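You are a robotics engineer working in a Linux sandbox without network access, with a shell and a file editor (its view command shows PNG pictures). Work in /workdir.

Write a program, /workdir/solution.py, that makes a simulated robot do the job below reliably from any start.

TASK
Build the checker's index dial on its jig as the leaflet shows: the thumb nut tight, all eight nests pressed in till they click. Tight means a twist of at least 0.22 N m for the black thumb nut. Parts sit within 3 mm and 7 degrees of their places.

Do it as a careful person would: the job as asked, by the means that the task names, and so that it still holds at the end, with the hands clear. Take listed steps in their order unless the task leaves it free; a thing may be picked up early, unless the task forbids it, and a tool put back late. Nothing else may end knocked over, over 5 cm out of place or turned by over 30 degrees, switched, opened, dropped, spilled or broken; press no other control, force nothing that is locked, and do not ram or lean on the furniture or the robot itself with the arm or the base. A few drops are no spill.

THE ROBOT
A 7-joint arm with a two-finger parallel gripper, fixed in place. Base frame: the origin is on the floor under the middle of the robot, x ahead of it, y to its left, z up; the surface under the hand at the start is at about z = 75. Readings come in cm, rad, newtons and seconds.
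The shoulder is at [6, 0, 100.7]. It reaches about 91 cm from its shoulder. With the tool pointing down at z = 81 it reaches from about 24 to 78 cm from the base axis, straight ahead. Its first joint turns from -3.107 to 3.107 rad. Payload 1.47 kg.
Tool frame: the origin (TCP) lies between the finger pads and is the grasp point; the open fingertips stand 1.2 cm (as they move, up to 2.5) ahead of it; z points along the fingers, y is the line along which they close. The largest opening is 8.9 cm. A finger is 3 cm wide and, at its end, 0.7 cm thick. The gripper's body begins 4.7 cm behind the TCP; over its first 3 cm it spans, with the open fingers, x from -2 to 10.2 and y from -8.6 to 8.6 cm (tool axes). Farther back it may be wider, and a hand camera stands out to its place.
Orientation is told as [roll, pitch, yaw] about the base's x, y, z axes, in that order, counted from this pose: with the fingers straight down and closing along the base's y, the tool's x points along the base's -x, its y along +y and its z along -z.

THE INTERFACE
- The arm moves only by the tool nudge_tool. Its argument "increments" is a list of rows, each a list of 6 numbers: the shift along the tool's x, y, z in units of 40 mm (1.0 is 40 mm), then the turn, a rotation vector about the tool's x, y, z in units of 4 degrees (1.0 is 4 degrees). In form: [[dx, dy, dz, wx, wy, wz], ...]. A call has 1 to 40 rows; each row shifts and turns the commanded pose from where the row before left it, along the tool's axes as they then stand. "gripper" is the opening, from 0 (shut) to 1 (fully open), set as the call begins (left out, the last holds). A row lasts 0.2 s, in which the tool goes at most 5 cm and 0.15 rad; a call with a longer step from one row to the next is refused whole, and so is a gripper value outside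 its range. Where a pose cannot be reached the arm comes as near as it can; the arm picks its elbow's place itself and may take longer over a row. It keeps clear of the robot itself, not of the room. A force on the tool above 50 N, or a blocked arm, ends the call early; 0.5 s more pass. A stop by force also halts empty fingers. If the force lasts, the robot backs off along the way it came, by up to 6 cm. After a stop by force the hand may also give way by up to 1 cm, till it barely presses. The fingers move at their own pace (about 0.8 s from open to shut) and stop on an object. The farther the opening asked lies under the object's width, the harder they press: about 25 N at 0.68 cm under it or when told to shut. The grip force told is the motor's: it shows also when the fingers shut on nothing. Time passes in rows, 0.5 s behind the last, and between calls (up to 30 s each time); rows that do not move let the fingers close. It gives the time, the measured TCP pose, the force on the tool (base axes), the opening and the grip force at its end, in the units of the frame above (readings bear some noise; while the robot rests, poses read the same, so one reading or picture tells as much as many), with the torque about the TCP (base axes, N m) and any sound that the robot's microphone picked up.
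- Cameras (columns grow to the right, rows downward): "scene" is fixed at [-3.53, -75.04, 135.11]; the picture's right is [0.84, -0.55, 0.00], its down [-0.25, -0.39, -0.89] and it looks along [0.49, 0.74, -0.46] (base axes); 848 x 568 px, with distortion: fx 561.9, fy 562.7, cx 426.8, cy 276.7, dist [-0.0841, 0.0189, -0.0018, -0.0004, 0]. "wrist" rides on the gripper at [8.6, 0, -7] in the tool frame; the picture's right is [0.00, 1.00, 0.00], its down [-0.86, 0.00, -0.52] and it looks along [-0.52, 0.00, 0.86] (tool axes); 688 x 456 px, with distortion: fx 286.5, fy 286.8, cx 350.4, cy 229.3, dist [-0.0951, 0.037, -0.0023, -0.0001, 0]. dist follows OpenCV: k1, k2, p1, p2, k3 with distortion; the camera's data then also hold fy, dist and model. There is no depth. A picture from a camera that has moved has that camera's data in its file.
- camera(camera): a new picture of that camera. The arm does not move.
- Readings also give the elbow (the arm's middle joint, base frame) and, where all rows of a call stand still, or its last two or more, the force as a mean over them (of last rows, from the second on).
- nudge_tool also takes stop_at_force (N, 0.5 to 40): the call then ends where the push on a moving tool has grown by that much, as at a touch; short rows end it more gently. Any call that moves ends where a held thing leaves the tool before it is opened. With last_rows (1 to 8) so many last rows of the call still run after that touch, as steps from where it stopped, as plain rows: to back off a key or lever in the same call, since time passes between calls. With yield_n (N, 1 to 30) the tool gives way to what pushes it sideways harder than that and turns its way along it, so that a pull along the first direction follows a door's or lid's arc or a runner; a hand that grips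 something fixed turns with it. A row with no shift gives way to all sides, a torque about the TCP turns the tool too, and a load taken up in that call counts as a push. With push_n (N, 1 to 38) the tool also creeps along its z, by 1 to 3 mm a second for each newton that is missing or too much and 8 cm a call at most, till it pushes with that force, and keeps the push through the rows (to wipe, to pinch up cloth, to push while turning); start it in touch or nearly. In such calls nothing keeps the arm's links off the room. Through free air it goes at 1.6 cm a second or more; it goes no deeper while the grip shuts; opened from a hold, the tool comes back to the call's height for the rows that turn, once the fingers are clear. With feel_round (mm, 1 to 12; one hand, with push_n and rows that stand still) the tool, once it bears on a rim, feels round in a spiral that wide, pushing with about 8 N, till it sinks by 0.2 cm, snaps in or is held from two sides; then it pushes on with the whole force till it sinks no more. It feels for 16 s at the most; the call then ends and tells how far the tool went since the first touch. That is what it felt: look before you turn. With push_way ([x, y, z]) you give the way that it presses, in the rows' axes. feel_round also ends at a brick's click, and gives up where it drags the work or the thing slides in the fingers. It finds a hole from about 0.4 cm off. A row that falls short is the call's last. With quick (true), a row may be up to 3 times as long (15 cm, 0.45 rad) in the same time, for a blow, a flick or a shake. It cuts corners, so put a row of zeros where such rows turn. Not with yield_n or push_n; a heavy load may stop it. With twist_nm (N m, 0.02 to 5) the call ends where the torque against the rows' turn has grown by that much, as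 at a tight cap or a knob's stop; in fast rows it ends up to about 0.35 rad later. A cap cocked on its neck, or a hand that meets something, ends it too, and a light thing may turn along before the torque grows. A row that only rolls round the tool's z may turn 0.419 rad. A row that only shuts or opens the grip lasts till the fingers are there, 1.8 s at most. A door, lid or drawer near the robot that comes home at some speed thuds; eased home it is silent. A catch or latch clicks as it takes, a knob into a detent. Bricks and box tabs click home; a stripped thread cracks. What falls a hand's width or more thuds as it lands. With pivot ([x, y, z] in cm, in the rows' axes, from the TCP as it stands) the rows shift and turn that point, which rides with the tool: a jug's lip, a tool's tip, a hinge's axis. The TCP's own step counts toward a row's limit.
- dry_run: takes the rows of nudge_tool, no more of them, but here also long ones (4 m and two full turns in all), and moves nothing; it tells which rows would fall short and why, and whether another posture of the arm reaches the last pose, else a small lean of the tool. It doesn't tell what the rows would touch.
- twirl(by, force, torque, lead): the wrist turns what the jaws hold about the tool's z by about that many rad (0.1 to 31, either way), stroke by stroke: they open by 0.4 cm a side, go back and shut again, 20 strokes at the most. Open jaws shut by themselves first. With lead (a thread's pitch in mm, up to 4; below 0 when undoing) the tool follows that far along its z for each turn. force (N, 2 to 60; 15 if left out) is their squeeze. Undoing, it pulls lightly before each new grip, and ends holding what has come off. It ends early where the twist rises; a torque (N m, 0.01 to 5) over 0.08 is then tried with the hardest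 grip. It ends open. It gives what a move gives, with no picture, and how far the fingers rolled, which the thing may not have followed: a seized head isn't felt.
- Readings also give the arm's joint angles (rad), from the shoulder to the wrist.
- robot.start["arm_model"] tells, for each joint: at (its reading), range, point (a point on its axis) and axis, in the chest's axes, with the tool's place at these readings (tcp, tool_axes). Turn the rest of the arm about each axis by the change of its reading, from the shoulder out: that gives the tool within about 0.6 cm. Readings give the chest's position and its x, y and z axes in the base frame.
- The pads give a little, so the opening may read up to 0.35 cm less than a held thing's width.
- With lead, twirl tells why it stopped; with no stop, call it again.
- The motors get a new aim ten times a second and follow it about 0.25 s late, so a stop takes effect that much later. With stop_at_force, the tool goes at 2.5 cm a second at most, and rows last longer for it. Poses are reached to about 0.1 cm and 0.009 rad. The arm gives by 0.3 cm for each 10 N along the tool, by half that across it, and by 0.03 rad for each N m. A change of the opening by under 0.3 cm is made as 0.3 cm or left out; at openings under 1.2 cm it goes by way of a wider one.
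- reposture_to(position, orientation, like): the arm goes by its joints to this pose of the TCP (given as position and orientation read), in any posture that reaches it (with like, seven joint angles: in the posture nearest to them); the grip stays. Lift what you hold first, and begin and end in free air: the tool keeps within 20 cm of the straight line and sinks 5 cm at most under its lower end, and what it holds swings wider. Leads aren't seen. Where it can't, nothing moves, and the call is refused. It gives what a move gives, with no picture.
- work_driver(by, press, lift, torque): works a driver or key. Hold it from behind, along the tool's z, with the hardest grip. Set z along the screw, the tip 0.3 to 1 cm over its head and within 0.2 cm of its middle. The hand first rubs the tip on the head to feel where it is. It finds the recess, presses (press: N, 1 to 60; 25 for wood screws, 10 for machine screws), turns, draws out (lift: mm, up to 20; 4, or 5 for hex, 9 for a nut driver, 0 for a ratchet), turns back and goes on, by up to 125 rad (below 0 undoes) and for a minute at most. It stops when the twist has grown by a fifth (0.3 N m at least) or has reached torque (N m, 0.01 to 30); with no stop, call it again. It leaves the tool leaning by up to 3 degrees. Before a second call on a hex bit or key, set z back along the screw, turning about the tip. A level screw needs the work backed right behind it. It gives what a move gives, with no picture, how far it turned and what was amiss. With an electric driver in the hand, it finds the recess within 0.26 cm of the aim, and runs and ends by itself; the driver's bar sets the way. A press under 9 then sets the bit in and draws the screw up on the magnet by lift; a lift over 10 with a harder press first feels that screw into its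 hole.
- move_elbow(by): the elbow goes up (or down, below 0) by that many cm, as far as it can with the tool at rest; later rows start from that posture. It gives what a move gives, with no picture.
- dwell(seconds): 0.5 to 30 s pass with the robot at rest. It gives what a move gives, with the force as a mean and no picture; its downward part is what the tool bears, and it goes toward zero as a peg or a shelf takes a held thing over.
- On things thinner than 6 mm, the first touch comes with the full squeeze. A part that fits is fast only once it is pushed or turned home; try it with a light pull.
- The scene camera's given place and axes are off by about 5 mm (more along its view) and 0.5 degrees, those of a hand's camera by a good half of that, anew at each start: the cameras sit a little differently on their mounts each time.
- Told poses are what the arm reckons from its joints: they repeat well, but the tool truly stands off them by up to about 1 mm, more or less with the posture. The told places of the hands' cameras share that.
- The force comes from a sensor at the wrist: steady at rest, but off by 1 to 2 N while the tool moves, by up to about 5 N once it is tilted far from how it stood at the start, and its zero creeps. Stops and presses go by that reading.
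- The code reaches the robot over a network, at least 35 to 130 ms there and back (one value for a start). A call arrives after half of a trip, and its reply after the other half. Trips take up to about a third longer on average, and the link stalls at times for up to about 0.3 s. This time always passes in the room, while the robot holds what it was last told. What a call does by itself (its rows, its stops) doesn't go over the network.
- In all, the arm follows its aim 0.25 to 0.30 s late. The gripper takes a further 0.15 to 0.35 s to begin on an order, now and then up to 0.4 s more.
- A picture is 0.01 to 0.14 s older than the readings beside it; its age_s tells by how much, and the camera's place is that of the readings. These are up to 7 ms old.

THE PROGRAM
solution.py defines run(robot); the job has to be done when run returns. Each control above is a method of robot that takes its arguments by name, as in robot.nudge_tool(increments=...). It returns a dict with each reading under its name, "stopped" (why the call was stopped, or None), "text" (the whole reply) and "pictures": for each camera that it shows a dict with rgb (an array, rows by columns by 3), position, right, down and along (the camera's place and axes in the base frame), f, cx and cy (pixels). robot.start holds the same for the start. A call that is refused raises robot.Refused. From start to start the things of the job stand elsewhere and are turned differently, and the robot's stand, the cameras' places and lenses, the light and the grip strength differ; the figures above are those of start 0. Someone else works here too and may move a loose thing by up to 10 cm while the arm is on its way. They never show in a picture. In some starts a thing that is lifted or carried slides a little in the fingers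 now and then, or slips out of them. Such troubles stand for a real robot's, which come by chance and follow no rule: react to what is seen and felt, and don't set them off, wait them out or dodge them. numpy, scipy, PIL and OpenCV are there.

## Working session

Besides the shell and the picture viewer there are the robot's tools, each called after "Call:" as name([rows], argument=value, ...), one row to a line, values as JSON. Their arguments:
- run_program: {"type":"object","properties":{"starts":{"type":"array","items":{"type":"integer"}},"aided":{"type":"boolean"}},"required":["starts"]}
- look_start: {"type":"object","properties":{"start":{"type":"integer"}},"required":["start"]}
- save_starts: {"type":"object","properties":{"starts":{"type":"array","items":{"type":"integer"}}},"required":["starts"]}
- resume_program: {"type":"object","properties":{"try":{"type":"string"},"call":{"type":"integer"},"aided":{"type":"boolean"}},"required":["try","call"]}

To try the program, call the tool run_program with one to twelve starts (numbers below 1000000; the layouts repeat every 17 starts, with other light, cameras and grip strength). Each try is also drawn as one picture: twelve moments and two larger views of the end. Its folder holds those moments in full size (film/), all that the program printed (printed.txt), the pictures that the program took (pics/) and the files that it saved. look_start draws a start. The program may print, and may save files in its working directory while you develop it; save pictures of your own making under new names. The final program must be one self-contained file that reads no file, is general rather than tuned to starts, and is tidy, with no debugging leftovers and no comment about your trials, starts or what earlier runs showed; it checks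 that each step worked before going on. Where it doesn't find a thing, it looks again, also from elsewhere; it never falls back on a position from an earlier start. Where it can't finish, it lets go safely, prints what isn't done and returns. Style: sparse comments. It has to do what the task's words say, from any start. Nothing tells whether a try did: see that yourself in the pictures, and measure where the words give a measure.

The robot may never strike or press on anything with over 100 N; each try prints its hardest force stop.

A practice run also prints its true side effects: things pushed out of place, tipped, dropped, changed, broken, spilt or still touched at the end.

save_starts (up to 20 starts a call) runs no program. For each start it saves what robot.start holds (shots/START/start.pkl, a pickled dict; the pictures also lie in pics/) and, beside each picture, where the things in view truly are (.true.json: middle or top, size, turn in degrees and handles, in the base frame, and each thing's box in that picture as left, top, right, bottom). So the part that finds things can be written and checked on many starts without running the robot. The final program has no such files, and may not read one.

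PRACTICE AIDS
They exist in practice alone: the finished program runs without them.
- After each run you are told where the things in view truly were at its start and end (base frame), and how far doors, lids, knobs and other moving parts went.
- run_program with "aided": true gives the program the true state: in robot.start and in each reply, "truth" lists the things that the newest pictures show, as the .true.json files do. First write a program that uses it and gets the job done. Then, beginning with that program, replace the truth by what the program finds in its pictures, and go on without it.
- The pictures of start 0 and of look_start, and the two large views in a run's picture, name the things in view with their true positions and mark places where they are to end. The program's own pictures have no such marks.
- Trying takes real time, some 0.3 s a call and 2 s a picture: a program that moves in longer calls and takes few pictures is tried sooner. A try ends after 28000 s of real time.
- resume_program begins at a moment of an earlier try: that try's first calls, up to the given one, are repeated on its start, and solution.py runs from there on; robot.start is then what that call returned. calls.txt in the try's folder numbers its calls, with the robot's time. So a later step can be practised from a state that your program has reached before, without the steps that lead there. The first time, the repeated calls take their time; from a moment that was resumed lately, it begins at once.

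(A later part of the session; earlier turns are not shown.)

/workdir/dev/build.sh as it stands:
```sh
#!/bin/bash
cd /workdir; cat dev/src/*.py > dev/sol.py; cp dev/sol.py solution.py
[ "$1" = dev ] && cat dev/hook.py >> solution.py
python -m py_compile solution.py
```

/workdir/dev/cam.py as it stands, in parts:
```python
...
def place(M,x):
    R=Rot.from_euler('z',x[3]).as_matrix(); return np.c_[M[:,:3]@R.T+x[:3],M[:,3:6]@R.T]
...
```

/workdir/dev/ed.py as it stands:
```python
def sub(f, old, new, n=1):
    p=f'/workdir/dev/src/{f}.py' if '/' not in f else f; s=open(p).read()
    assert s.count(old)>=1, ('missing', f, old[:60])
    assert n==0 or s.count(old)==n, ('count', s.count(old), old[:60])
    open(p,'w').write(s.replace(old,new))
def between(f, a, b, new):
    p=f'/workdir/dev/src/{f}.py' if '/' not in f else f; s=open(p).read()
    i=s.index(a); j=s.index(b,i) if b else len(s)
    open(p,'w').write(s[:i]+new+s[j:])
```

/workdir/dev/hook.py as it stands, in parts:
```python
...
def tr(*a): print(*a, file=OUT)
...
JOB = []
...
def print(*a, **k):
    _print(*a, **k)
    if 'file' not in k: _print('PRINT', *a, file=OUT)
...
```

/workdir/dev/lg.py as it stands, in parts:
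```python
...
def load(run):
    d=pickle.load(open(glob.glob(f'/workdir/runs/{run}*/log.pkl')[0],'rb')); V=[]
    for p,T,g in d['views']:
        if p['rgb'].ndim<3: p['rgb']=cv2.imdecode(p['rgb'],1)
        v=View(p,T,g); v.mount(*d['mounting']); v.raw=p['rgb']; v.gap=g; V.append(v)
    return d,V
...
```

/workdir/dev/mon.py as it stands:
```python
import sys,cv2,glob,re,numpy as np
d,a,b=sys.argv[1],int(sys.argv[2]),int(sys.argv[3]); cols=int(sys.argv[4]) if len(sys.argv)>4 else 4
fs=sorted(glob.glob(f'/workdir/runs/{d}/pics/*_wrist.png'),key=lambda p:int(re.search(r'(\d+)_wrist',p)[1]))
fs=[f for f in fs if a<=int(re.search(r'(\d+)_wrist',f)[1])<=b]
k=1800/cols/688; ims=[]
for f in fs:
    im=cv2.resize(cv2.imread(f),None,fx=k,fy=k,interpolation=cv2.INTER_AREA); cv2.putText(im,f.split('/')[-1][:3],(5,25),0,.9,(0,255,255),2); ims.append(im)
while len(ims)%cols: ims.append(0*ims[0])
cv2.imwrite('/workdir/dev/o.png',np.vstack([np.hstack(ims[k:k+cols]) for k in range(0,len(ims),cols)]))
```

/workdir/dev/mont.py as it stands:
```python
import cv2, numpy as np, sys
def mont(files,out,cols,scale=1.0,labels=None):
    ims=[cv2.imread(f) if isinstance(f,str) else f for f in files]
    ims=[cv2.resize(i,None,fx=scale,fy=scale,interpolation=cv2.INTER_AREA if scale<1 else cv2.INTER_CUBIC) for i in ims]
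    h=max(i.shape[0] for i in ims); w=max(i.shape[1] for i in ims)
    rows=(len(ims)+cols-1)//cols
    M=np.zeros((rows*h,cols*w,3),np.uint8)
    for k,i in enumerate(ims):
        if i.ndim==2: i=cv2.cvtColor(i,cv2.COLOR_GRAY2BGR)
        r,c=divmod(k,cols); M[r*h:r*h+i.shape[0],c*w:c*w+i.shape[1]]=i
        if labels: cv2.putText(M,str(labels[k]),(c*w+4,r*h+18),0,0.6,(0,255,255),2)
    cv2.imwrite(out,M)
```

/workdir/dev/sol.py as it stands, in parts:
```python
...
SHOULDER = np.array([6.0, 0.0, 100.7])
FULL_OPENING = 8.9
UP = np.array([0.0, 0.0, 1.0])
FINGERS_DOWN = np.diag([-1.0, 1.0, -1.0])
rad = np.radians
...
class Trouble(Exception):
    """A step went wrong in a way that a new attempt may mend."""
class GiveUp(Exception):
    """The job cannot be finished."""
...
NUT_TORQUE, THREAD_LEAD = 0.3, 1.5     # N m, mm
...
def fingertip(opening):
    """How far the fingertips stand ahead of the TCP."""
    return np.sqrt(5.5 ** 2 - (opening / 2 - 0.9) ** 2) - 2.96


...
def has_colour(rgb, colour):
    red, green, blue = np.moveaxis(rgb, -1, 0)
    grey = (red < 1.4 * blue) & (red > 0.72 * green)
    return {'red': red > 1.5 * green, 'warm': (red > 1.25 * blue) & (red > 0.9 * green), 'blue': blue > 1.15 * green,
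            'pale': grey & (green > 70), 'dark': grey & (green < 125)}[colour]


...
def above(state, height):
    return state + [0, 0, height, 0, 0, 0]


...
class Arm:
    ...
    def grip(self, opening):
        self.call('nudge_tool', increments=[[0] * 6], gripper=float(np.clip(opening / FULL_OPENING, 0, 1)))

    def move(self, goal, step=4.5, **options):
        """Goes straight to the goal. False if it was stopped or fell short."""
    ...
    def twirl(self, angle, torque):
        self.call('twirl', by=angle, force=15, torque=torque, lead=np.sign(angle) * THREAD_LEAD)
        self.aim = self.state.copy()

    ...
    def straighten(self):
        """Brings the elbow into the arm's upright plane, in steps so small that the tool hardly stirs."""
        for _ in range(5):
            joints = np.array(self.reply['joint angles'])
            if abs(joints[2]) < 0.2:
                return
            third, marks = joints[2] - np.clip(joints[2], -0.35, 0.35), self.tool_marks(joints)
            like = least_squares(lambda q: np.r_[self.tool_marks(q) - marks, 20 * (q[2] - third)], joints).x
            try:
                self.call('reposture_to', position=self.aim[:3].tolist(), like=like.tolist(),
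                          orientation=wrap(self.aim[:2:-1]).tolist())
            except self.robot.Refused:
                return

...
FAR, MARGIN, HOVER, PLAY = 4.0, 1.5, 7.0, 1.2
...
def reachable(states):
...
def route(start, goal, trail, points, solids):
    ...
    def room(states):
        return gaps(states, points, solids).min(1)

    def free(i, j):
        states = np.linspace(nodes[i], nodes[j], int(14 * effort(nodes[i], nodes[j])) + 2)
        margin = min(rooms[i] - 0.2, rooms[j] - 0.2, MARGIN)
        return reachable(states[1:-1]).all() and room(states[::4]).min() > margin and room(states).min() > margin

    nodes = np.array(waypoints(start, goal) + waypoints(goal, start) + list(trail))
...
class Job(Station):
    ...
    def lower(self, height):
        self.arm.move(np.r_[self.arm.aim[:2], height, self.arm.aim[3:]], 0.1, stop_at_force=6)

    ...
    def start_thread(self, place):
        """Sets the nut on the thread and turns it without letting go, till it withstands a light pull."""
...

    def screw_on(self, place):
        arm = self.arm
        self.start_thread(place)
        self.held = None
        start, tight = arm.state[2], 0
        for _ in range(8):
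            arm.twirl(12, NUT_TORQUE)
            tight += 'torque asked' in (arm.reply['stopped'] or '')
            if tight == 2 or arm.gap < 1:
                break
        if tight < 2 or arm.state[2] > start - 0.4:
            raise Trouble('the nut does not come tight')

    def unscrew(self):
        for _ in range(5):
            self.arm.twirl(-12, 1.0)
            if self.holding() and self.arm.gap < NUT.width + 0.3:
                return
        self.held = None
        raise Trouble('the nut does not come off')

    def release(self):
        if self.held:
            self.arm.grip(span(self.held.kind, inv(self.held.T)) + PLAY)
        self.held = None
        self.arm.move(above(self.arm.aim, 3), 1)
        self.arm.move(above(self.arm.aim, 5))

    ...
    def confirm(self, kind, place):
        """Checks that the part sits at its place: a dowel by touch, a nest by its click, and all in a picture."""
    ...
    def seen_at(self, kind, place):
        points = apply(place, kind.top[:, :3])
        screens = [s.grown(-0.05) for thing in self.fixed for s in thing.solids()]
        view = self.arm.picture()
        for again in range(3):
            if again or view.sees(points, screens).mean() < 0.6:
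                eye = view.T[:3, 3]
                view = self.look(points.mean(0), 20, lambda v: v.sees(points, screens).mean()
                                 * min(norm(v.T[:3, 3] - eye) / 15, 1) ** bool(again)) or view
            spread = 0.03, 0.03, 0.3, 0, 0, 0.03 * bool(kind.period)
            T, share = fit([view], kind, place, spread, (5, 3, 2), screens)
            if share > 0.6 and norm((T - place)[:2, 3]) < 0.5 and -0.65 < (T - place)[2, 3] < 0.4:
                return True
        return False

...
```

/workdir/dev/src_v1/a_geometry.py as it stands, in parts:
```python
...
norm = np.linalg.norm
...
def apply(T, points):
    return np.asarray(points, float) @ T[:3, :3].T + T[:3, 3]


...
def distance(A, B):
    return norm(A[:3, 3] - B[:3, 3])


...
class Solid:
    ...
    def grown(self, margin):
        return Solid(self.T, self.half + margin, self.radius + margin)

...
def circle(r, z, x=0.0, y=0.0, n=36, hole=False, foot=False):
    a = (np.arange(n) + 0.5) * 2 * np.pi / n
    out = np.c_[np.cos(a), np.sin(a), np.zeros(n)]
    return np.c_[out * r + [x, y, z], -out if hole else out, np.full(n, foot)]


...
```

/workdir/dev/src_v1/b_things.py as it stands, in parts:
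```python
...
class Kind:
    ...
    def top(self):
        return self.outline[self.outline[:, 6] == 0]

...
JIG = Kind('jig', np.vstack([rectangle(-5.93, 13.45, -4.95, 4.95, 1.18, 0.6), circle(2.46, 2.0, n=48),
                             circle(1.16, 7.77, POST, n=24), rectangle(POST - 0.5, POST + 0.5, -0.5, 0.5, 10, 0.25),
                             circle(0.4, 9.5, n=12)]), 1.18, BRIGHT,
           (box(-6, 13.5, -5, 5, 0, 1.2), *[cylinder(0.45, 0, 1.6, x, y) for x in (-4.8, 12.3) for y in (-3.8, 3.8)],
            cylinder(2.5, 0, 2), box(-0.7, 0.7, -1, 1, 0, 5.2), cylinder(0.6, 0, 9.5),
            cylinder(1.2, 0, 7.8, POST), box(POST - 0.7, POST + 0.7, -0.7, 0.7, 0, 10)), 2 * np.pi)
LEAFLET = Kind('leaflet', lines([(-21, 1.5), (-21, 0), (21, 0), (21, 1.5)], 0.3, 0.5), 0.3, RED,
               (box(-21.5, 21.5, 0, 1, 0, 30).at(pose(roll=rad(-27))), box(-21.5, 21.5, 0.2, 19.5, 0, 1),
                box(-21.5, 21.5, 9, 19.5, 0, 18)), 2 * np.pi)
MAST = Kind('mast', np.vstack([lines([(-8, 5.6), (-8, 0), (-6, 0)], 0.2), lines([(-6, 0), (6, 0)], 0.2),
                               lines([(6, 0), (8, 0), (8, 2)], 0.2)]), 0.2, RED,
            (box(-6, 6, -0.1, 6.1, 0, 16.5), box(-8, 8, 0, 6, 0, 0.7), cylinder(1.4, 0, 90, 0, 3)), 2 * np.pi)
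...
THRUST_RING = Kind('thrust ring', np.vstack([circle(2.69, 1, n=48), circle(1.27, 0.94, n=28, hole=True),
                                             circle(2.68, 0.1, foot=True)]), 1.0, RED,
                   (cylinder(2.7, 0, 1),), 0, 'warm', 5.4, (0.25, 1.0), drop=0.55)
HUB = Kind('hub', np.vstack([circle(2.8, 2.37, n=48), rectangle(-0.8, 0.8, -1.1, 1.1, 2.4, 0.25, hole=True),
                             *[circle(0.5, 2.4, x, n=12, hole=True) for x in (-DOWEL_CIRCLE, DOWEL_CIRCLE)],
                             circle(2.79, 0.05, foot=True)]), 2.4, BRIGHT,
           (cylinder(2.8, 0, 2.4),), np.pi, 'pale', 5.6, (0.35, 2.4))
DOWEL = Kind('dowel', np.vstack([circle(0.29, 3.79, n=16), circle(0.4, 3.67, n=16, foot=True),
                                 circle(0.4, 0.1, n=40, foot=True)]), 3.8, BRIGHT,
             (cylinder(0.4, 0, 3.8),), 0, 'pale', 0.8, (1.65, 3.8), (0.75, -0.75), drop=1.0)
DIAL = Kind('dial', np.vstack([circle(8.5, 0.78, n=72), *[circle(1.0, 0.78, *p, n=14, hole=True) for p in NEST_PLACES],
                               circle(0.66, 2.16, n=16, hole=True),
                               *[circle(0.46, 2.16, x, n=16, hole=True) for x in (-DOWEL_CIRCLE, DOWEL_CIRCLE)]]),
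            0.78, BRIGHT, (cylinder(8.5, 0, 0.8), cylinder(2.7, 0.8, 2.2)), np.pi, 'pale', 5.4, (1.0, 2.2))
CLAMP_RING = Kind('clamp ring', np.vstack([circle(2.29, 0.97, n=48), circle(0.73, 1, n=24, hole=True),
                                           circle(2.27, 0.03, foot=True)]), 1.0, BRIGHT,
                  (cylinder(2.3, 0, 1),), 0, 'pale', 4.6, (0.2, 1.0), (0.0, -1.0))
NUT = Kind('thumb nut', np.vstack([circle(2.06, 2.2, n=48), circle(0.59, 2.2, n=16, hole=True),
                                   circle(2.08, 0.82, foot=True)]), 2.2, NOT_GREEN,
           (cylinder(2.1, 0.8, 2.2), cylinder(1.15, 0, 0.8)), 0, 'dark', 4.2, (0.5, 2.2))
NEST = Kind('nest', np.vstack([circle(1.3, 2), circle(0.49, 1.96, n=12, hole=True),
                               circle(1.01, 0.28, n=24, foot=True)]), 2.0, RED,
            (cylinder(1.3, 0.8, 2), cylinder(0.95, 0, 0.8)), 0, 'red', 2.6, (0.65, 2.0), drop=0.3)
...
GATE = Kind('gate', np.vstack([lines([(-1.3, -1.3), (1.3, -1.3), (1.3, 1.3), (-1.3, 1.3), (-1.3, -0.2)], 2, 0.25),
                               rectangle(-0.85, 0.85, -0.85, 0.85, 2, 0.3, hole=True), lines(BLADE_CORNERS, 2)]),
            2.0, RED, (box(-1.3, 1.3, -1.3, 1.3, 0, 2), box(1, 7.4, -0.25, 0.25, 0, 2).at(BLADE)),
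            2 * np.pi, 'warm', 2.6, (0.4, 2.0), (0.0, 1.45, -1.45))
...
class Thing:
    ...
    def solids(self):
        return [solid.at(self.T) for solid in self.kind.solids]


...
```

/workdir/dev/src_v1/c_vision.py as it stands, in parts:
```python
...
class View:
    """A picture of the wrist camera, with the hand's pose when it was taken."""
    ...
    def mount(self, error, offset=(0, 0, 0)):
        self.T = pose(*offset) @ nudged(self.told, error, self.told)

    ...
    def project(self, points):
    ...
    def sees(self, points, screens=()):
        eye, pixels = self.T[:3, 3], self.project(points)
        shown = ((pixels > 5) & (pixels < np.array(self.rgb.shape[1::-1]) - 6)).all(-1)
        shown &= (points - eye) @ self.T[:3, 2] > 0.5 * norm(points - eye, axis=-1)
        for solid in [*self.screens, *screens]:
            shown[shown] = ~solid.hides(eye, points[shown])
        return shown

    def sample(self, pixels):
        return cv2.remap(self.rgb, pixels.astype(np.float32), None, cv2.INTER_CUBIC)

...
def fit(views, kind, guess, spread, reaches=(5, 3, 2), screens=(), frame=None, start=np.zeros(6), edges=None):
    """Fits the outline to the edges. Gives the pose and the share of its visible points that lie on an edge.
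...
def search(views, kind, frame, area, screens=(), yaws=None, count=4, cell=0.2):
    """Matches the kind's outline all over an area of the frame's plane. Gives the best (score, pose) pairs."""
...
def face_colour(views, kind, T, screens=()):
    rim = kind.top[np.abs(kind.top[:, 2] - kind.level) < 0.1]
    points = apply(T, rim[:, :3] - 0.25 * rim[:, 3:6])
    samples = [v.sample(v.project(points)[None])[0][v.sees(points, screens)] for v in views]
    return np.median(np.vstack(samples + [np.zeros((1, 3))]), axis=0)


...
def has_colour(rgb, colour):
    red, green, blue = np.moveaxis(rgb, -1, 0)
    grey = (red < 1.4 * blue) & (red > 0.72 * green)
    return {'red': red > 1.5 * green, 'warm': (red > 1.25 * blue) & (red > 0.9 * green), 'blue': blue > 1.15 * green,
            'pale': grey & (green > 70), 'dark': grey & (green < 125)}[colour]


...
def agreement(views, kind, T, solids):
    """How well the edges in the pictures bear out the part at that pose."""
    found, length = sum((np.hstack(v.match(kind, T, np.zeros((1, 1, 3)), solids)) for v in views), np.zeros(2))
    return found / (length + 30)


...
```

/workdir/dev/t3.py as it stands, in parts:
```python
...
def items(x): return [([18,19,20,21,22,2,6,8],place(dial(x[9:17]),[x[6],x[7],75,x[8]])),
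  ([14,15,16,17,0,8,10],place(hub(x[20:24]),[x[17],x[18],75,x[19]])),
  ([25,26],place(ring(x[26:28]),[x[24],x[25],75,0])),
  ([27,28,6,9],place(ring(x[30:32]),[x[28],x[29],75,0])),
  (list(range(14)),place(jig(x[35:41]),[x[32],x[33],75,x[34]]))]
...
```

```bash
cd /workdir && cat > dev/t42.py <<'E'
from lg import *
import os
from multiprocessing import Pool
K={k.name:k for k in (THRUST_RING,HUB,DOWEL,DIAL,CLAMP_RING,NUT,NEST,GATE,JIG,LEAFLET,MAST)}
def mk(d,n):
    p,T,g=d['views'][n]; p=dict(p); p['rgb']=cv2.imdecode(p['rgb'],1); v=View(p,T,g); v.mount(*d['mounting']); return v
def one(f):
    try: d=pickle.load(open(f,'rb'))
    except Exception: return []
    run=f.split('/')[-2]; out=[]
    S=[x for x in d.get('fits',[]) if x[0]=='seen_at']
    fixed=[Thing(K[n],T) for n,T in d['fixed']]
    if len(fixed)<19: return []
    def ev(tag,n,kind,place,upto):
        v=mk(d,n); screens=[s.grown(-0.05) for t in fixed[:upto] for s in t.solids()]
        if v.sees(apply(place,kind.top[:,:3]),screens).mean()<0.6: return
        T,share=fit([v],kind,place,(0.03,0.03,0.3,0,0,0.03*bool(kind.period)),(5,3,2),screens)
        c=face_colour([v],kind,T,screens)
        out.append((tag,run,n,kind.name,share,norm((T-place)[:2,3]),(T-place)[2,3],agreement([v],kind,T,screens),bool(has_colour(c,kind.colour)),c))
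    if len(S)>20: return []
    prev=list(range(4,9))
    for k,t in enumerate(fixed):
        if k<3 or t.kind is DOWEL: continue
        mine=[x for x in S if x[2]==t.kind.name and distance(x[3],t.T)<0.5]
        if not mine: continue
        for n in prev: ev('neg',n,t.kind,mine[-1][3],k)
        ev('pos',mine[-1][1][0],t.kind,mine[-1][3],k)
        prev=[mine[-1][1][0]]
    return out
if __name__=='__main__':
    R=sum(Pool(2).map(one,sorted(glob.glob('/workdir/runs/*/log.pkl'))),[])
    pickle.dump(R,open('/workdir/dev/res.pkl','wb'))
    for name in K:
        for tag in 'pos','neg':
            r=[x for x in R if x[0]==tag and x[3]==name]
            if r:
                q=lambda i:np.percentile([x[i] for x in r],[0,10,50,90,100]).round(2)
                print(f'{name:12}{tag}{len(r):4} share',q(4),'dz',q(6),'agree',q(7),'colour',np.mean([x[8] for x in r]).round(2))
E
cd dev && time python t42.py
```

```text
multiprocessing.pool.RemoteTraceback: 
"""
Traceback (most recent call last):
  File "/workdir/dev/t42.py", line 11, in one
    S=[x for x in d.get('fits',[]) if x[0]=='seen_at']
                  ^^^^^
AttributeError: 'list' object has no attribute 'get'
"""

The above exception was the direct cause of the following exception:

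Traceback (most recent call last):
  File "/workdir/dev/t42.py", line 31, in <module>
    R=sum(Pool(2).map(one,sorted(glob.glob('/workdir/runs/*/log.pkl'))),[])
          ~~~~~~~~~~~^^^^^^^^^^^^^^^^^^^^^^^^^^^^^^^^^^^^^^^^^^^^^^^^^^
AttributeError: 'list' object has no attribute 'get'

real	0m13.206s
user	0m15.878s
sys	0m3.347s
```

```bash
cd /workdir/dev && sed -i "s/    run=f.split/    if not isinstance(d,dict): return []\n    run=f.split/" t42.py && time OMP_NUM_THREADS=1 python t42.py
```

```text
thrust ring pos  11 share [0.74 0.74 0.82 0.84 0.87] dz [-0.32 -0.29 -0.19 -0.04 -0.01] agree [0.48 0.49 0.51 0.53 0.53] colour 1.0
thrust ring neg  48 share [0.   0.19 0.48 0.63 0.67] dz [-2.6  -1.42 -0.53  0.    0.39] agree [0.   0.24 0.31 0.42 0.44] colour 0.0
hub         pos  11 share [0.76 0.76 0.86 0.98 0.98] dz [-0.19 -0.18 -0.13 -0.03 -0.02] agree [0.53 0.54 0.56 0.59 0.6 ] colour 1.0
hub         neg  11 share [0.25 0.28 0.34 0.41 0.45] dz [-1.95 -0.62 -0.21  0.04  0.36] agree [0.12 0.13 0.2  0.22 0.23] colour 0.18
dial        pos  11 share [0.93 0.93 0.95 0.96 0.96] dz [-0.03 -0.03  0.    0.02  0.02] agree [0.73 0.73 0.73 0.74 0.74] colour 1.0
dial        neg  11 share [0.1  0.13 0.19 0.22 0.23] dz [-0.2  -0.13  0.02  0.17  0.25] agree [0.01 0.01 0.01 0.03 0.04] colour 0.36
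clamp ring  pos  11 share [0.64 0.69 0.8  0.92 0.97] dz [-0.45 -0.39 -0.21 -0.13 -0.05] agree [0.37 0.39 0.46 0.5  0.51] colour 1.0
clamp ring  neg  11 share [0.17 0.17 0.22 0.25 0.37] dz [-0.41 -0.39 -0.31 -0.17 -0.06] agree [0.06 0.07 0.09 0.12 0.2 ] colour 1.0
thumb nut   pos  11 share [0.75 0.78 0.84 0.89 0.89] dz [-0.1  -0.08 -0.05 -0.01 -0.  ] agree [0.45 0.45 0.47 0.48 0.49] colour 1.0
thumb nut   neg  11 share [0.1  0.11 0.13 0.16 0.21] dz [0.05 0.19 0.38 0.48 0.48] agree [0.06 0.06 0.07 0.09 0.09] colour 0.0
nest        pos  88 share [0.85 0.91 0.98 1.   1.  ] dz [-0.27 -0.14 -0.04  0.03  0.07] agree [0.46 0.47 0.51 0.53 0.54] colour 1.0
nest        neg  88 share [0.1  0.15 0.21 0.29 0.33] dz [-0.59 -0.45 -0.13  0.1   1.29] agree [-0.02 -0.01  0.1   0.21  0.24] colour 0.0
gate        pos  11 share [0.71 0.84 0.91 0.96 0.97] dz [-0.2  -0.18  0.05  0.11  0.14] agree [0.51 0.52 0.57 0.58 0.59] colour 1.0
gate        neg  11 share [0.2  0.23 0.28 0.34 0.34] dz [-0.87 -0.51 -0.34  0.02  0.23] agree [0.04 0.06 0.09 0.12 0.13] colour 0.0
real	0m11.558s
user	0m15.577s
sys	0m2.118s
```

```bash
cd /workdir && grep -n twirl runs/041_start2021/calls.txt | head -3; ls runs/041_start2021/pics | grep wrist.png | cut -c1-3 | tr '\n' ' '; python dev/mon.py 041_start2021 255 400 6
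```

```text
404:404 724.8 s twirl
405:405 780.0 s twirl
406:406 807.6 s twirl
000 008 013 017 022 038 043 049 054 060 068 081 086 096 101 107 116 123 128 134 144 151 162 183 193 215 220 225 233 239 244 251 259 264 268 273 277 283 290 295 299 304 311 315 322 329 334 341 347 354 359 365 368 373 378 383 388 391 397 402 408 412 417 421 426 433 438 443 458 463 467 472 487 491 495 502 516 522 526 532 546 551 556 564 578 584 589 595 609 616 620 627 642 648 652 660 674 681 685 690 705 711 715 725 732 
```

View /workdir/dev/o.png

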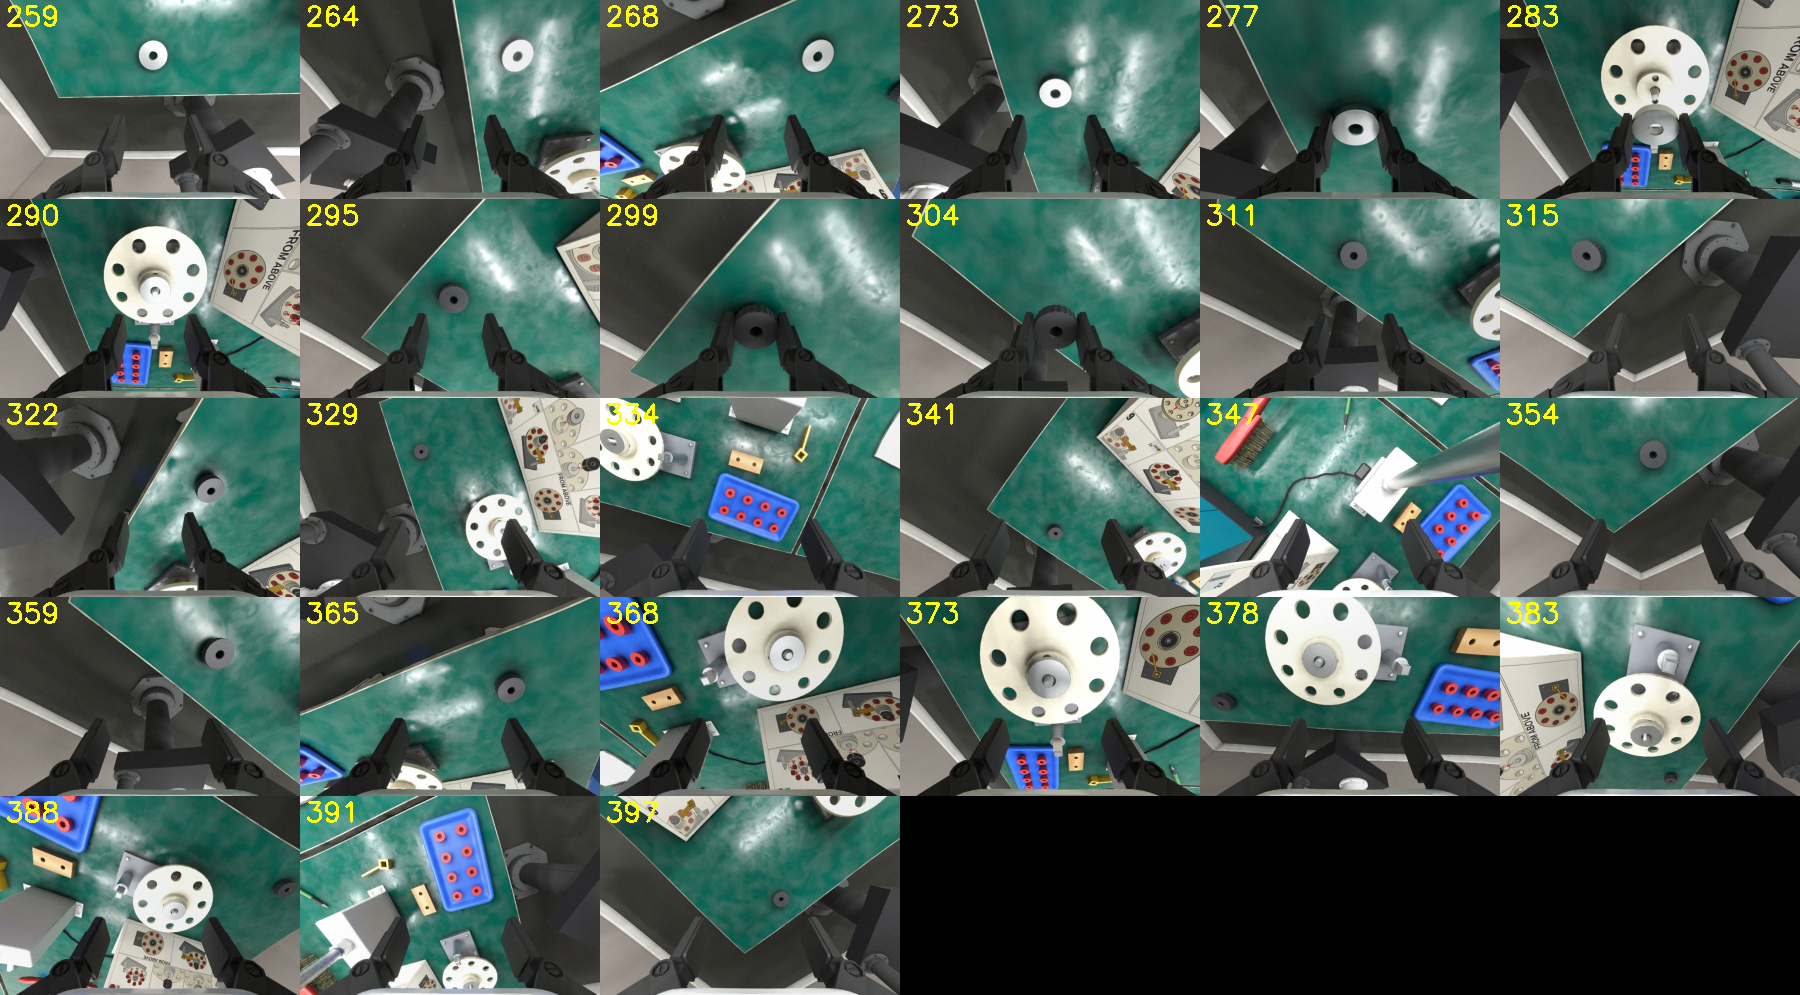

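```bash
cd /workdir/dev && ls ../shots/15 ../shots/15/pics; python - <<'E'
import json,glob
print(json.load(open(glob.glob('/workdir/runs/041_start2021/pics/311_wrist.json')[0])))
t=json.load(open(glob.glob('/workdir/shots/15/pics/*scene*.true.json')[0])); print(t if isinstance(t,dict) else t[:2])
E
python - <<'E'
import pickle
a=pickle.load(open('/workdir/dev/ALL.pkl','rb')); print(type(a), list(a.keys())[:20] if isinstance(a,dict) else len(a)); 
E
```

```text
../shots/15:
pics
start.pkl

../shots/15/pics:
000_scene.json
000_scene.png
000_scene.true.json
000_wrist.json
000_wrist.png
000_wrist.true.json
{'position': [12.6, 58.46, 96.98], 'right': [0.9942, -0.108, -0.0027], 'down': [-0.0913, -0.8528, 0.5141], 'along': [-0.0578, -0.5108, -0.8577], 'f': 286.5, 'cx': 350.4, 'cy': 229.3, 'fy': 286.8, 'dist': [-0.0951, 0.037, -0.0023, -0.0001, 0], 'model': 'radial', 'age_s': 0.039}
{'time_s': 0.0, 'things': [{'name': 'bronze thrust ring', 'centre': [33.9, 52.7, 75.5], 'size': [5.4, 5.4, 1.0], 'yaw': -25.0, 'tilt': 0, 'foot_top_z': [75.0, 76.0], 'box': [432, 350, 460, 371]}, {'name': 'dial hub', 'centre': [32.3, 63.8, 76.2], 'size': [5.6, 5.6, 2.4], 'yaw': -133.0, 'tilt': 0, 'foot_top_z': [75.0, 77.4], 'box': [379, 362, 409, 390]}, {'name': 'index dial', 'centre': [17.4, 56.8, 76.1], 'size': [17.0, 17.0, 2.2], 'yaw': -49.0, 'tilt': 0, 'foot_top_z': [75.0, 77.2], 'box': [408, 390, 502, 464]}, {'name': 'steel clamp ring', 'centre': [19.4, 81.2, 75.5], 'size': [4.6, 4.6, 1.0], 'yaw': 84.0, 'tilt': 0, 'foot_top_z': [75.0, 76.0], 'box': [306, 439, 334, 463]}, {'name': 'steel dowel', 'centre': [59.9, 29.8, 77.4], 'size': [0.8, 0.8, 3.8], 'yaw': -45.0, 'tilt': 0, 'foot_top_z': [75.5, 79.3], 'box': [498, 252, 503, 262]}, {'name': 'steel dowel', 'centre': [63.0, 26.7, 77.4], 'size': [0.8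, 0.8, 3.8], 'yaw': -45.0, 'tilt': 0, 'foot_top_z': [75.5, 79.3], 'box': [506, 241, 509, 253]}, {'name': 'yellow reject gate', 'centre': [76.9, 25.2, 76.0], 'size': [8.1, 4.7, 2.0], 'yaw': -157.0, 'tilt': 0, 'foot_top_z': [75.0, 77.0], 'box': [478, 216, 509, 233]}, {'name': 'red nest', 'centre': [49.5, 19.7, 76.3], 'size': [2.6, 2.6, 2.0], 'yaw': -50.0, 'tilt': 0, 'foot_top_z': [75.3, 77.3], 'box': [553, 273, 565, 285]}, {'name': 'red nest', 'centre': [52.9, 15.7, 76.3], 'size': [2.6, 2.6, 2.0], 'yaw': -50.0, 'tilt': 0, 'foot_top_z': [75.3, 77.3], 'box': [563, 261, 575, 273]}, {'name': 'red nest', 'centre': [56.2, 11.7, 76.3], 'size': [2.6, 2.6, 2.0], 'yaw': -50.0, 'tilt': 0, 'foot_top_z': [75.3, 77.3], 'box': [571, 250, 583, 262]}, {'name': 'red nest', 'centre': [59.5, 7.7, 76.3], 'size': [2.6, 2.6, 2.0], 'yaw': -50.0, 'tilt': 0, 'foot_top_z': [75.3, 77.3], 'box': [580, 240, 591, 252]}, {'name': 'red nest', 'centre': [53.7, 23.2, 76.3], 'size': [2.6, 2.6, 2.0], 'yaw': -50.0, 'tilt': 0, 'foot_top_z': [75.3, 77.3], 'box': [532, 265, 544, 278]}, {'name': 'red nest', 'centre': [57.0, 19.2, 76.3], 'size': [2.6, 2.6, 2.0], 'yaw': -50.0, 'tilt': 0, 'foot_top_z': [75.3, 77.3], 'box': [541, 254, 553, 266]}, {'name': 'red nest', 'centre': [60.3, 15.2, 76.3], 'size': [2.6, 2.6, 2.0], 'yaw': -50.0, 'tilt': 0, 'foot_top_z': [75.3, 77.3], 'box': [551, 244, 562, 255]}, {'name': 'red nest', 'centre': [63.7, 11.2, 76.3], 'size': [2.6, 2.6, 2.0], 'yaw': -50.0, 'tilt': 0, 'foot_top_z': [75.3, 77.3], 'box': [559, 234, 570, 245]}, {'name': 'black thumb nut', 'centre': [10.2, 71.8, 76.1], 'size': [4.2, 4.2, 2.2], 'yaw': -111.0, 'tilt': 0, 'foot_top_z': [75.0, 77.2], 'box': [373, 462, 398, 486]}]}
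<class 'dict'> [0, 1, 2, 3, 4, 5, 6, 7, 8, 9, 10, 11, 12, 13, 14, 15, 16]
```

```bash
cd /workdir/dev && cat > t43.py <<'E'
from lg import *
import re
SPEC={'thumb nut':(1.5,2.2,'dark'),'clamp ring':(1.7,1.0,'pale'),'thrust ring':(2.1,1.0,'warm'),'dial hub':(2.45,2.4,'pale')}
def truth(lay):
    out={}
    for f in glob.glob(f'/workdir/shots/{lay}/pics/*.true.json')+glob.glob(f'/workdir/shots/{lay+17}/pics/*.true.json'):
        for t in json.load(open(f))['things']:
            for k in SPEC:
                if k in t['name']: out[k]=t['centre']
    return out
for d in sorted(glob.glob('/workdir/runs/03[56]_*')+glob.glob('/workdir/runs/041_*')):
    s=int(d.split('start')[-1]); tr=truth(s%17)
    fs=sorted(glob.glob(d+'/pics/*_wrist.png'),key=lambda p:int(re.search(r'(\d+)_wrist',p)[1]))[1:15]
    res={k:[] for k in tr}
    for f in fs:
        p=json.load(open(f[:-3]+'json')); p['rgb']=cv2.imread(f)[...,::-1]
        v=View(p,np.eye(4),8.9); v.screens=[]
        for k,c in tr.items():
            r,h,col=SPEC[k]; P=circle(r,75+h,c[0],c[1],n=16)[:,:3]
            px=v.project(P)
            if v.sees(P).all() and px[:,1].max()<260 and norm(P[0]-v.T[:3,3])<48:
                res[k].append(np.median(v.sample(px[None])[0],axis=0))
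    print(s,s%17,end=' ')
    for k,r in res.items():
        if r:
            r=np.array(r); ok=has_colour(r,SPEC[k][2])
            print(f'| {k[:7]} {ok.sum()}/{len(r)} g {r[:,1].min():.0f}-{r[:,1].max():.0f} r/g {(r[:,0]/r[:,1]).min():.2f} r/b {(r[:,0]/r[:,2]).min():.2f}-{(r[:,0]/r[:,2]).max():.2f}',end=' ')
    print()
E
python t43.py
```

```text
43 9 | thrust  4/4 g 119-254 r/g 1.00 r/b 1.35-3.03 | dial hu 1/1 g 170-170 r/g 0.94 r/b 0.90-0.90 | clamp r 1/1 g 155-155 r/g 0.93 r/b 0.88-0.88 | thumb n 3/3 g 65-113 r/g 0.94 r/b 0.86-0.89 
44 10 | thrust  6/6 g 68-254 r/g 1.00 r/b 1.36-4.33 | dial hu 1/1 g 245-245 r/g 1.02 r/b 1.03-1.03 | clamp r 1/1 g 112-112 r/g 1.01 r/b 1.08-1.08 | thumb n 3/3 g 53-66 r/g 1.01 r/b 1.03-1.04 
45 11 | thrust  3/3 g 110-164 r/g 1.32 r/b 2.83-3.19 | dial hu 1/1 g 251-251 r/g 1.00 r/b 1.00-1.00 | clamp r 1/1 g 183-183 r/g 0.96 r/b 0.91-0.91 
46 12 | thrust  6/6 g 67-223 r/g 1.09 r/b 1.80-3.83 | dial hu 2/2 g 141-221 r/g 0.99 r/b 0.98-1.00 | thumb n 1/1 g 55-55 r/g 0.99 r/b 0.94-0.94 
47 13 | thrust  3/3 g 89-247 r/g 1.00 r/b 1.31-3.41 | dial hu 1/1 g 234-234 r/g 0.98 r/b 0.99-0.99 | clamp r 1/1 g 151-151 r/g 0.98 r/b 1.00-1.00 
48 14 | thrust  1/1 g 156-156 r/g 1.35 r/b 3.03-3.03 | dial hu 4/4 g 119-215 r/g 0.99 r/b 1.00-1.05 | clamp r 1/1 g 245-245 r/g 0.99 r/b 1.00-1.00 | thumb n 1/1 g 60-60 r/g 1.00 r/b 1.00-1.00 
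49 15 | thrust  4/4 g 113-235 r/g 1.08 r/b 1.87-3.62 | dial hu 1/1 g 255-255 r/g 1.00 r/b 1.00-1.00 | clamp r 1/1 g 159-159 r/g 0.99 r/b 1.02-1.02 
50 16 | thrust  5/5 g 87-233 r/g 1.09 r/b 1.88-3.60 | dial hu 4/4 g 196-254 r/g 0.98 r/b 0.97-1.03 | clamp r 3/3 g 134-254 r/g 0.99 r/b 1.01-1.02 | thumb n 3/3 g 57-85 r/g 0.98 r/b 0.95-0.95 
111 9 | thrust  3/4 g 132-233 r/g 1.05 r/b 1.23-3.52 | dial hu 3/3 g 151-217 r/g 1.00 r/b 1.05-1.10 | clamp r 1/1 g 166-166 r/g 1.01 r/b 1.07-1.07 | thumb n 3/3 g 65-121 r/g 1.02 r/b 1.06-1.07 
222 1 | thrust  6/7 g 68-254 r/g 1.00 r/b 1.24-3.48 | dial hu 2/2 g 151-255 r/g 0.95 r/b 0.93-1.00 | clamp r 1/1 g 172-172 r/g 0.95 r/b 0.92-0.92 
333 10 | thrust  6/6 g 74-254 r/g 1.00 r/b 1.49-3.55 | dial hu 1/1 g 238-238 r/g 0.99 r/b 0.98-0.98 | clamp r 1/1 g 120-120 r/g 0.95 r/b 0.93-0.93 | thumb n 2/2 g 60-71 r/g 0.92 r/b 0.90-0.91 
34 0 | thrust  5/5 g 107-254 r/g 1.00 r/b 1.63-3.33 | dial hu 4/4 g 190-255 r/g 0.96 r/b 0.95-1.00 | clamp r 2/2 g 181-254 r/g 0.97 r/b 0.96-1.00 | thumb n 1/1 g 92-92 r/g 0.96 r/b 0.92-0.92 
35 1 | thrust  6/6 g 70-254 r/g 1.00 r/b 1.45-4.51 | dial hu 3/3 g 179-254 r/g 1.00 r/b 1.01-1.09 | clamp r 3/3 g 122-165 r/g 1.03 r/b 1.07-1.09 | thumb n 2/2 g 54-61 r/g 1.02 r/b 1.05-1.06 
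36 2 | thrust  4/4 g 94-228 r/g 1.09 r/b 1.88-4.30 | dial hu 4/4 g 161-199 r/g 1.06 r/b 1.14-1.16 | clamp r 1/1 g 135-135 r/g 1.05 r/b 1.14-1.14 | thumb n 2/2 g 72-90 r/g 1.07 r/b 1.14-1.16 
37 3 | thrust  6/6 g 83-255 r/g 1.00 r/b 1.29-4.41 | dial hu 2/2 g 206-224 r/g 1.03 r/b 1.10-1.11 | clamp r 2/2 g 163-177 r/g 1.03 r/b 1.11-1.11 | thumb n 1/1 g 61-61 r/g 1.05 r/b 1.11-1.11 
38 4 | thrust  2/2 g 100-250 r/g 1.02 r/b 1.48-3.03 | dial hu 2/2 g 154-245 r/g 0.99 r/b 1.00-1.01 | clamp r 4/4 g 105-249 r/g 0.99 r/b 0.99-1.02 | thumb n 1/1 g 91-91 r/g 0.97 r/b 0.97-0.97 
39 5 | thrust  4/4 g 107-225 r/g 1.04 r/b 1.48-3.71 | dial hu 1/1 g 239-239 r/g 1.02 r/b 1.04-1.04 | clamp r 1/1 g 153-153 r/g 1.02 r/b 1.04-1.04 | thumb n 1/1 g 55-55 r/g 1.03 r/b 1.03-1.03 
40 6 | thrust  2/2 g 134-197 r/g 1.27 r/b 2.77-2.98 | dial hu 2/2 g 255-255 r/g 1.00 r/b 1.00-1.00 | clamp r 2/2 g 134-145 r/g 0.98 r/b 1.03-1.04 | thumb n 1/1 g 62-62 r/g 0.98 r/b 1.01-1.01 
41 7 | thrust  1/1 g 112-112 r/g 1.41 r/b 3.30-3.30 | dial hu 3/3 g 227-244 r/g 1.00 r/b 1.00-1.02 | clamp r 1/1 g 141-141 r/g 1.00 r/b 1.05-1.05 | thumb n 3/3 g 66-81 r/g 1.00 r/b 1.01-1.01 
42 8 | thrust  2/3 g 88-222 r/g 1.00 r/b 1.17-3.65 | dial hu 2/2 g 119-125 r/g 0.98 r/b 1.02-1.02 | clamp r 2/2 g 120-193 r/g 0.98 r/b 0.99-1.01 | thumb n 2/2 g 59-71 r/g 0.96 r/b 0.97-0.97 
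1010 7 | thrust  2/2 g 105-170 r/g 1.32 r/b 2.88-3.25 | dial hu 1/1 g 254-254 r/g 1.00 r/b 1.00-1.00 | clamp r 1/1 g 161-161 r/g 0.96 r/b 0.92-0.92 | thumb n 1/1 g 77-77 r/g 0.97 r/b 0.90-0.90 
10109 11 | thrust  4/4 g 102-242 r/g 1.02 r/b 1.33-3.69 | dial hu 1/1 g 254-254 r/g 1.00 r/b 1.00-1.00 | clamp r 1/1 g 181-181 r/g 0.98 r/b 1.03-1.03 
11120 2 | thrust  4/4 g 69-203 r/g 1.16 r/b 1.97-3.37 | dial hu 4/4 g 128-186 r/g 0.93 r/b 0.88-0.89 | clamp r 1/1 g 117-117 r/g 0.92 r/b 0.88-0.88 | thumb n 2/2 g 63-78 r/g 0.93 r/b 0.86-0.86 
12131 10 | thrust  5/6 g 95-251 r/g 1.00 r/b 1.22-3.68 | dial hu 1/1 g 249-249 r/g 0.99 r/b 0.99-0.99 | clamp r 1/1 g 143-143 r/g 0.98 r/b 1.03-1.03 | thumb n 3/3 g 61-102 r/g 0.96 r/b 0.99-1.00 
2021 15 | thrust  4/4 g 117-241 r/g 1.01 r/b 1.33-3.42 | dial hu 2/2 g 221-247 r/g 0.99 r/b 1.00-1.01 | clamp r 1/1 g 167-167 r/g 0.99 r/b 1.00-1.00 
3032 6 | thrust  2/2 g 116-188 r/g 1.27 r/b 2.68-3.27 | dial hu 2/2 g 237-253 r/g 0.99 r/b 0.99-1.00 | clamp r 2/2 g 149-158 r/g 0.97 r/b 0.99-1.00 | thumb n 1/1 g 63-63 r/g 0.97 r/b 0.96-0.96 
4043 14 | thrust  2/2 g 112-160 r/g 1.29 r/b 2.71-3.15 | dial hu 4/4 g 129-233 r/g 0.95 r/b 0.94-0.96 | clamp r 1/1 g 125-125 r/g 0.95 r/b 0.95-0.95 | thumb n 1/1 g 44-44 r/g 0.93 r/b 0.90-0.90 
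5054 5 | thrust  4/4 g 72-243 r/g 1.05 r/b 1.74-3.98 | dial hu 1/1 g 255-255 r/g 1.00 r/b 1.00-1.00 | clamp r 1/1 g 155-155 r/g 0.98 r/b 1.02-1.02 
6065 13 | thrust  2/4 g 81-238 r/g 0.97 r/b 1.24-3.79 | dial hu 1/1 g 220-220 r/g 0.96 r/b 0.97-0.97 | clamp r 1/1 g 145-145 r/g 0.95 r/b 0.98-0.98 
7076 4 | thrust  3/4 g 84-254 r/g 1.00 r/b 1.23-4.06 | dial hu 2/2 g 185-254 r/g 1.00 r/b 1.00-1.09 | clamp r 4/4 g 122-248 r/g 1.03 r/b 1.05-1.11 | thumb n 1/1 g 95-95 r/g 1.05 r/b 1.05-1.05 
8087 12 | thrust  6/6 g 104-254 r/g 1.00 r/b 1.32-3.91 | dial hu 2/2 g 208-254 r/g 1.00 r/b 1.00-1.09 | thumb n 1/1 g 80-80 r/g 1.04 r/b 1.05-1.05 
9098 3 | thrust  6/6 g 63-173 r/g 1.09 r/b 1.71-4.79 | dial hu 2/2 g 105-168 r/g 1.02 r/b 1.14-1.14 | clamp r 1/1 g 229-229 r/g 1.02 r/b 1.05-1.05 | thumb n 1/1 g 45-45 r/g 1.05 r/b 1.14-1.14 
```

```bash
cd /workdir/dev && python - <<'E'
from ed import *
sub('e_planning', """        return reachable(states[1:-1]).all() and room(states[::4]).min() > margin and room(states).min() > margin
""", """        leaves_reach = (np.diff(reachable(states[:-1]).astype(int)) < 0).any()
        return not leaves_reach and room(states[::4]).min() > margin and room(states).min() > margin
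""")
sub('d_arm', """20 * (q[2] - third)], joints).x
""", """20 * (q[2] - third)], joints).x
            if abs(like[6]) > WRIST_LIMIT:
                return
""")
sub('a_geometry', "FULL_OPENING = 8.9\n", "FULL_OPENING = 8.9\nWRIST_LIMIT = 3.05\n")
sub('c_vision', "'dark': grey & (green < 125)", "'dark': grey & (green < 165)")
between('g_job', "    def screw_on(self, place):", "    def unscrew(self):", '''    def screw_on(self, place):
        """Turns the nut down its thread till it has twice withstood the torque."""
        arm = self.arm
        self.start_thread(place)
        self.held = None
        arm.grip(NUT.width + PLAY)
        turned = tight = 0
        for _ in range(8):
            self.lower(place[2, 3] + NUT.band[0] + fingertip(NUT.width) + 0.3)
            arm.twirl(12, NUT_TORQUE)
            turned += arm.reply['fingers rolled']
            tight += 'torque asked' in (arm.reply['stopped'] or '')
            if tight == 2 or arm.gap < 1:
                break
        if tight < 2:
            raise Trouble('the nut does not come tight')
        if turned < 15:
            raise Trouble('the nut has jammed on the thread')

''')
sub('g_job', """            if share > 0.6 and norm((T - place)[:2, 3]) < 0.5 and -0.65 < (T - place)[2, 3] < 0.4:
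""", """            # Only its colour tells the thrust ring from the bare flange under it.
            coloured_right = kind is not THRUST_RING or has_colour(face_colour([view], kind, T, screens), kind.colour)
            if share > 0.55 and coloured_right and norm((T - place)[:2, 3]) < 0.5 and -0.65 < (T - place)[2, 3] < 0.4:
""")
E
./build.sh dev && cat >> ../solution.py <<'E'

_so = Job.screw_on
def _s(self, place):
    _so(self, place)
    tr('TIGHT', self.arm.state)
    if not JOB[0].__dict__.setdefault('once', 0):
        self.once = 1
        raise Trouble('forced redo')
    self.release(); tr('seen', self.confirm(NUT, place))
    raise GiveUp('test over')
Job.screw_on = _s
_pk0 = Job.pick
def _p(self, thing, state):
    _pk0(self, thing, state)
    if thing.kind is THRUST_RING and not self.__dict__.setdefault('ringed', 0):
        self.ringed = 1
        self.arm.move(above(self.arm.aim, -HOVER + 0.2), 2); self.arm.grip(7)
        raise Trouble('forced slip')
Job.pick = _p
E
awk 'length>120' sol.py
```

```text
(no output)
```

Call:
run_program(starts=[6065,11120], aided=true)

```text
start 6065: the program ran to its end; ended at 1258 s after 430 calls; force stops 0; side effects: none; picture: runs/043_start6065/film.png
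truly, at the start (base frame, cm): bronze thrust ring middle [28.7, 58.7, 75.5], turned 146.0 degrees; index dial middle [14.6, 50.9, 76.1], turned -32.0 degrees; steel dowel middle [52.6, 32.1, 77.4], turned -75.0 degrees; steel dowel middle [53.8, 27.9, 77.4], turned -75.0 degrees; yellow reject gate middle [73.6, 19.5, 76.0], turned -124.0 degrees; red nest middle [43.6, 13.5, 76.3], turned -43.0 degrees; red nest middle [47.4, 10.0, 76.3], turned -43.0 degrees; red nest middle [51.2, 6.4, 76.3], turned -43.0 degrees; red nest middle [55.0, 2.9, 76.3], turned -43.0 degrees; red nest middle [47.3, 17.5, 76.3], turned -43.0 degrees; red nest middle [51.1, 13.9, 76.3], turned -43.0 degrees; red nest middle [54.9, 10.4, 76.3], turned -43.0 degrees; red nest middle [58.7, 6.8, 76.3], turned -43.0 degrees; black thumb nut middle [4.9, 65.1, 76.1], turned 20.0 degrees; nest tray middle [51.2, 10.2, 75.7], turned -43.0 degrees; dowel holder middle [53.2, 30.0, 75.9], turned -75.0 degrees
truly, at the end (base frame, cm): index dial middle [35.9, 41.6, 81.5], turned -45.0 degrees; steel clamp ring middle [35.9, 41.6, 83.1], turned -37.0 degrees; yellow reject gate middle [73.6, 19.5, 76.0], turned -124.0 degrees; red nest middle [43.6, 13.5, 76.3], turned -43.0 degrees; red nest middle [47.4, 10.0, 76.3], turned -43.0 degrees; red nest middle [51.2, 6.4, 76.3], turned -43.0 degrees; red nest middle [55.0, 2.9, 76.3], turned -43.0 degrees; red nest middle [47.3, 17.5, 76.3], turned -43.0 degrees; red nest middle [51.1, 13.9, 76.3], turned -43.0 degrees; red nest middle [54.9, 10.4, 76.3], turned -43.0 degrees; red nest middle [58.7, 6.8, 76.3], turned -43.0 degrees; black thumb nut middle [35.9, 41.6, 84.7], turned -3.0 degrees; dowel holder middle [53.2, 30.0, 75.9], turned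 -75.0 degrees; nest tray middle [51.2, 10.2, 75.7], turned -43.0 degrees
thrust ring on the spindle: forced slip
thumb nut tight: forced redo
Stopping: test over
Not done: thumb nut tight; nest 1 clicked in; nest 2 clicked in; nest 3 clicked in; nest 4 clicked in; nest 5 clicked in; nest 6 clicked in; nest 7 clicked in; nest 8 clicked in; gate on the post

start 11120: the program ran to its end; ended at 1557 s after 714 calls; force stops 0; side effects: none; picture: runs/043_start11120/film.png
truly, at the start (base frame, cm): bronze thrust ring middle [46.3, 5.8, 75.5], turned -21.0 degrees; dial hub middle [29.2, -0.1, 76.2], turned 29.0 degrees; index dial middle [31.7, 14.7, 76.1], turned -96.0 degrees; steel clamp ring middle [39.8, 31.2, 75.5], turned -161.0 degrees; steel dowel middle [48.7, -29.9, 77.4], turned -90.0 degrees; steel dowel middle [48.7, -34.3, 77.4], turned -90.0 degrees; yellow reject gate middle [45.9, -42.1, 76.0], turned -173.0 degrees; red nest middle [27.8, -25.9, 76.3], turned -91.0 degrees; red nest middle [27.7, -31.1, 76.3], turned -91.0 degrees; red nest middle [27.7, -36.3, 76.3], turned -91.0 degrees; red nest middle [27.6, -41.5, 76.3], turned -91.0 degrees; red nest middle [33.2, -25.9, 76.3], turned -91.0 degrees; red nest middle [33.1, -31.1, 76.3], turned -91.0 degrees; red nest middle [33.1, -36.3, 76.3], turned -91.0 degrees; red nest middle [33.0, -41.5, 76.3], turned -91.0 degrees; black thumb nut middle [46.0, 20.0, 76.1], turned -143.0 degrees
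truly, at the end (base frame, cm): index dial middle [39.8, -5.9, 81.5], turned -90.0 degrees; steel clamp ring middle [39.8, -6.0, 83.1], turned -161.0 degrees; yellow reject gate middle [45.9, -42.1, 76.0], turned -173.0 degrees; red nest middle [27.8, -25.9, 76.3], turned -91.0 degrees; red nest middle [27.7, -31.1, 76.3], turned -91.0 degrees; red nest middle [27.7, -36.3, 76.3], turned -91.0 degrees; red nest middle [27.6, -41.5, 76.3], turned -91.0 degrees; red nest middle [33.2, -25.9, 76.3], turned -91.0 degrees; red nest middle [33.1, -31.1, 76.3], turned -91.0 degrees; red nest middle [33.1, -36.3, 76.3], turned -91.0 degrees; red nest middle [33.0, -41.5, 76.3], turned -91.0 degrees; black thumb nut middle [39.8, -6.0, 84.7], turned -105.0 degrees; leaflet middle [62.7, 9.0, 88.3], turned -90.0 degrees; dowel holder middle [48.7, -32.1, 75.9], turned -90.0 degrees; nest tray middle [30.4, -33.7, 75.7], turned -91.0 degrees
thrust ring on the spindle: the part could not be lifted
thrust ring on the spindle: the part could not be lifted
thrust ring on the spindle: the part could not be lifted
thrust ring on the spindle: forced slip
thumb nut tight: forced redo
Stopping: test over
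Not done: thumb nut tight; nest 1 clicked in; nest 2 clicked in; nest 3 clicked in; nest 4 clicked in; nest 5 clicked in; nest 6 clicked in; nest 7 clicked in; nest 8 clicked in; gate on the post
```

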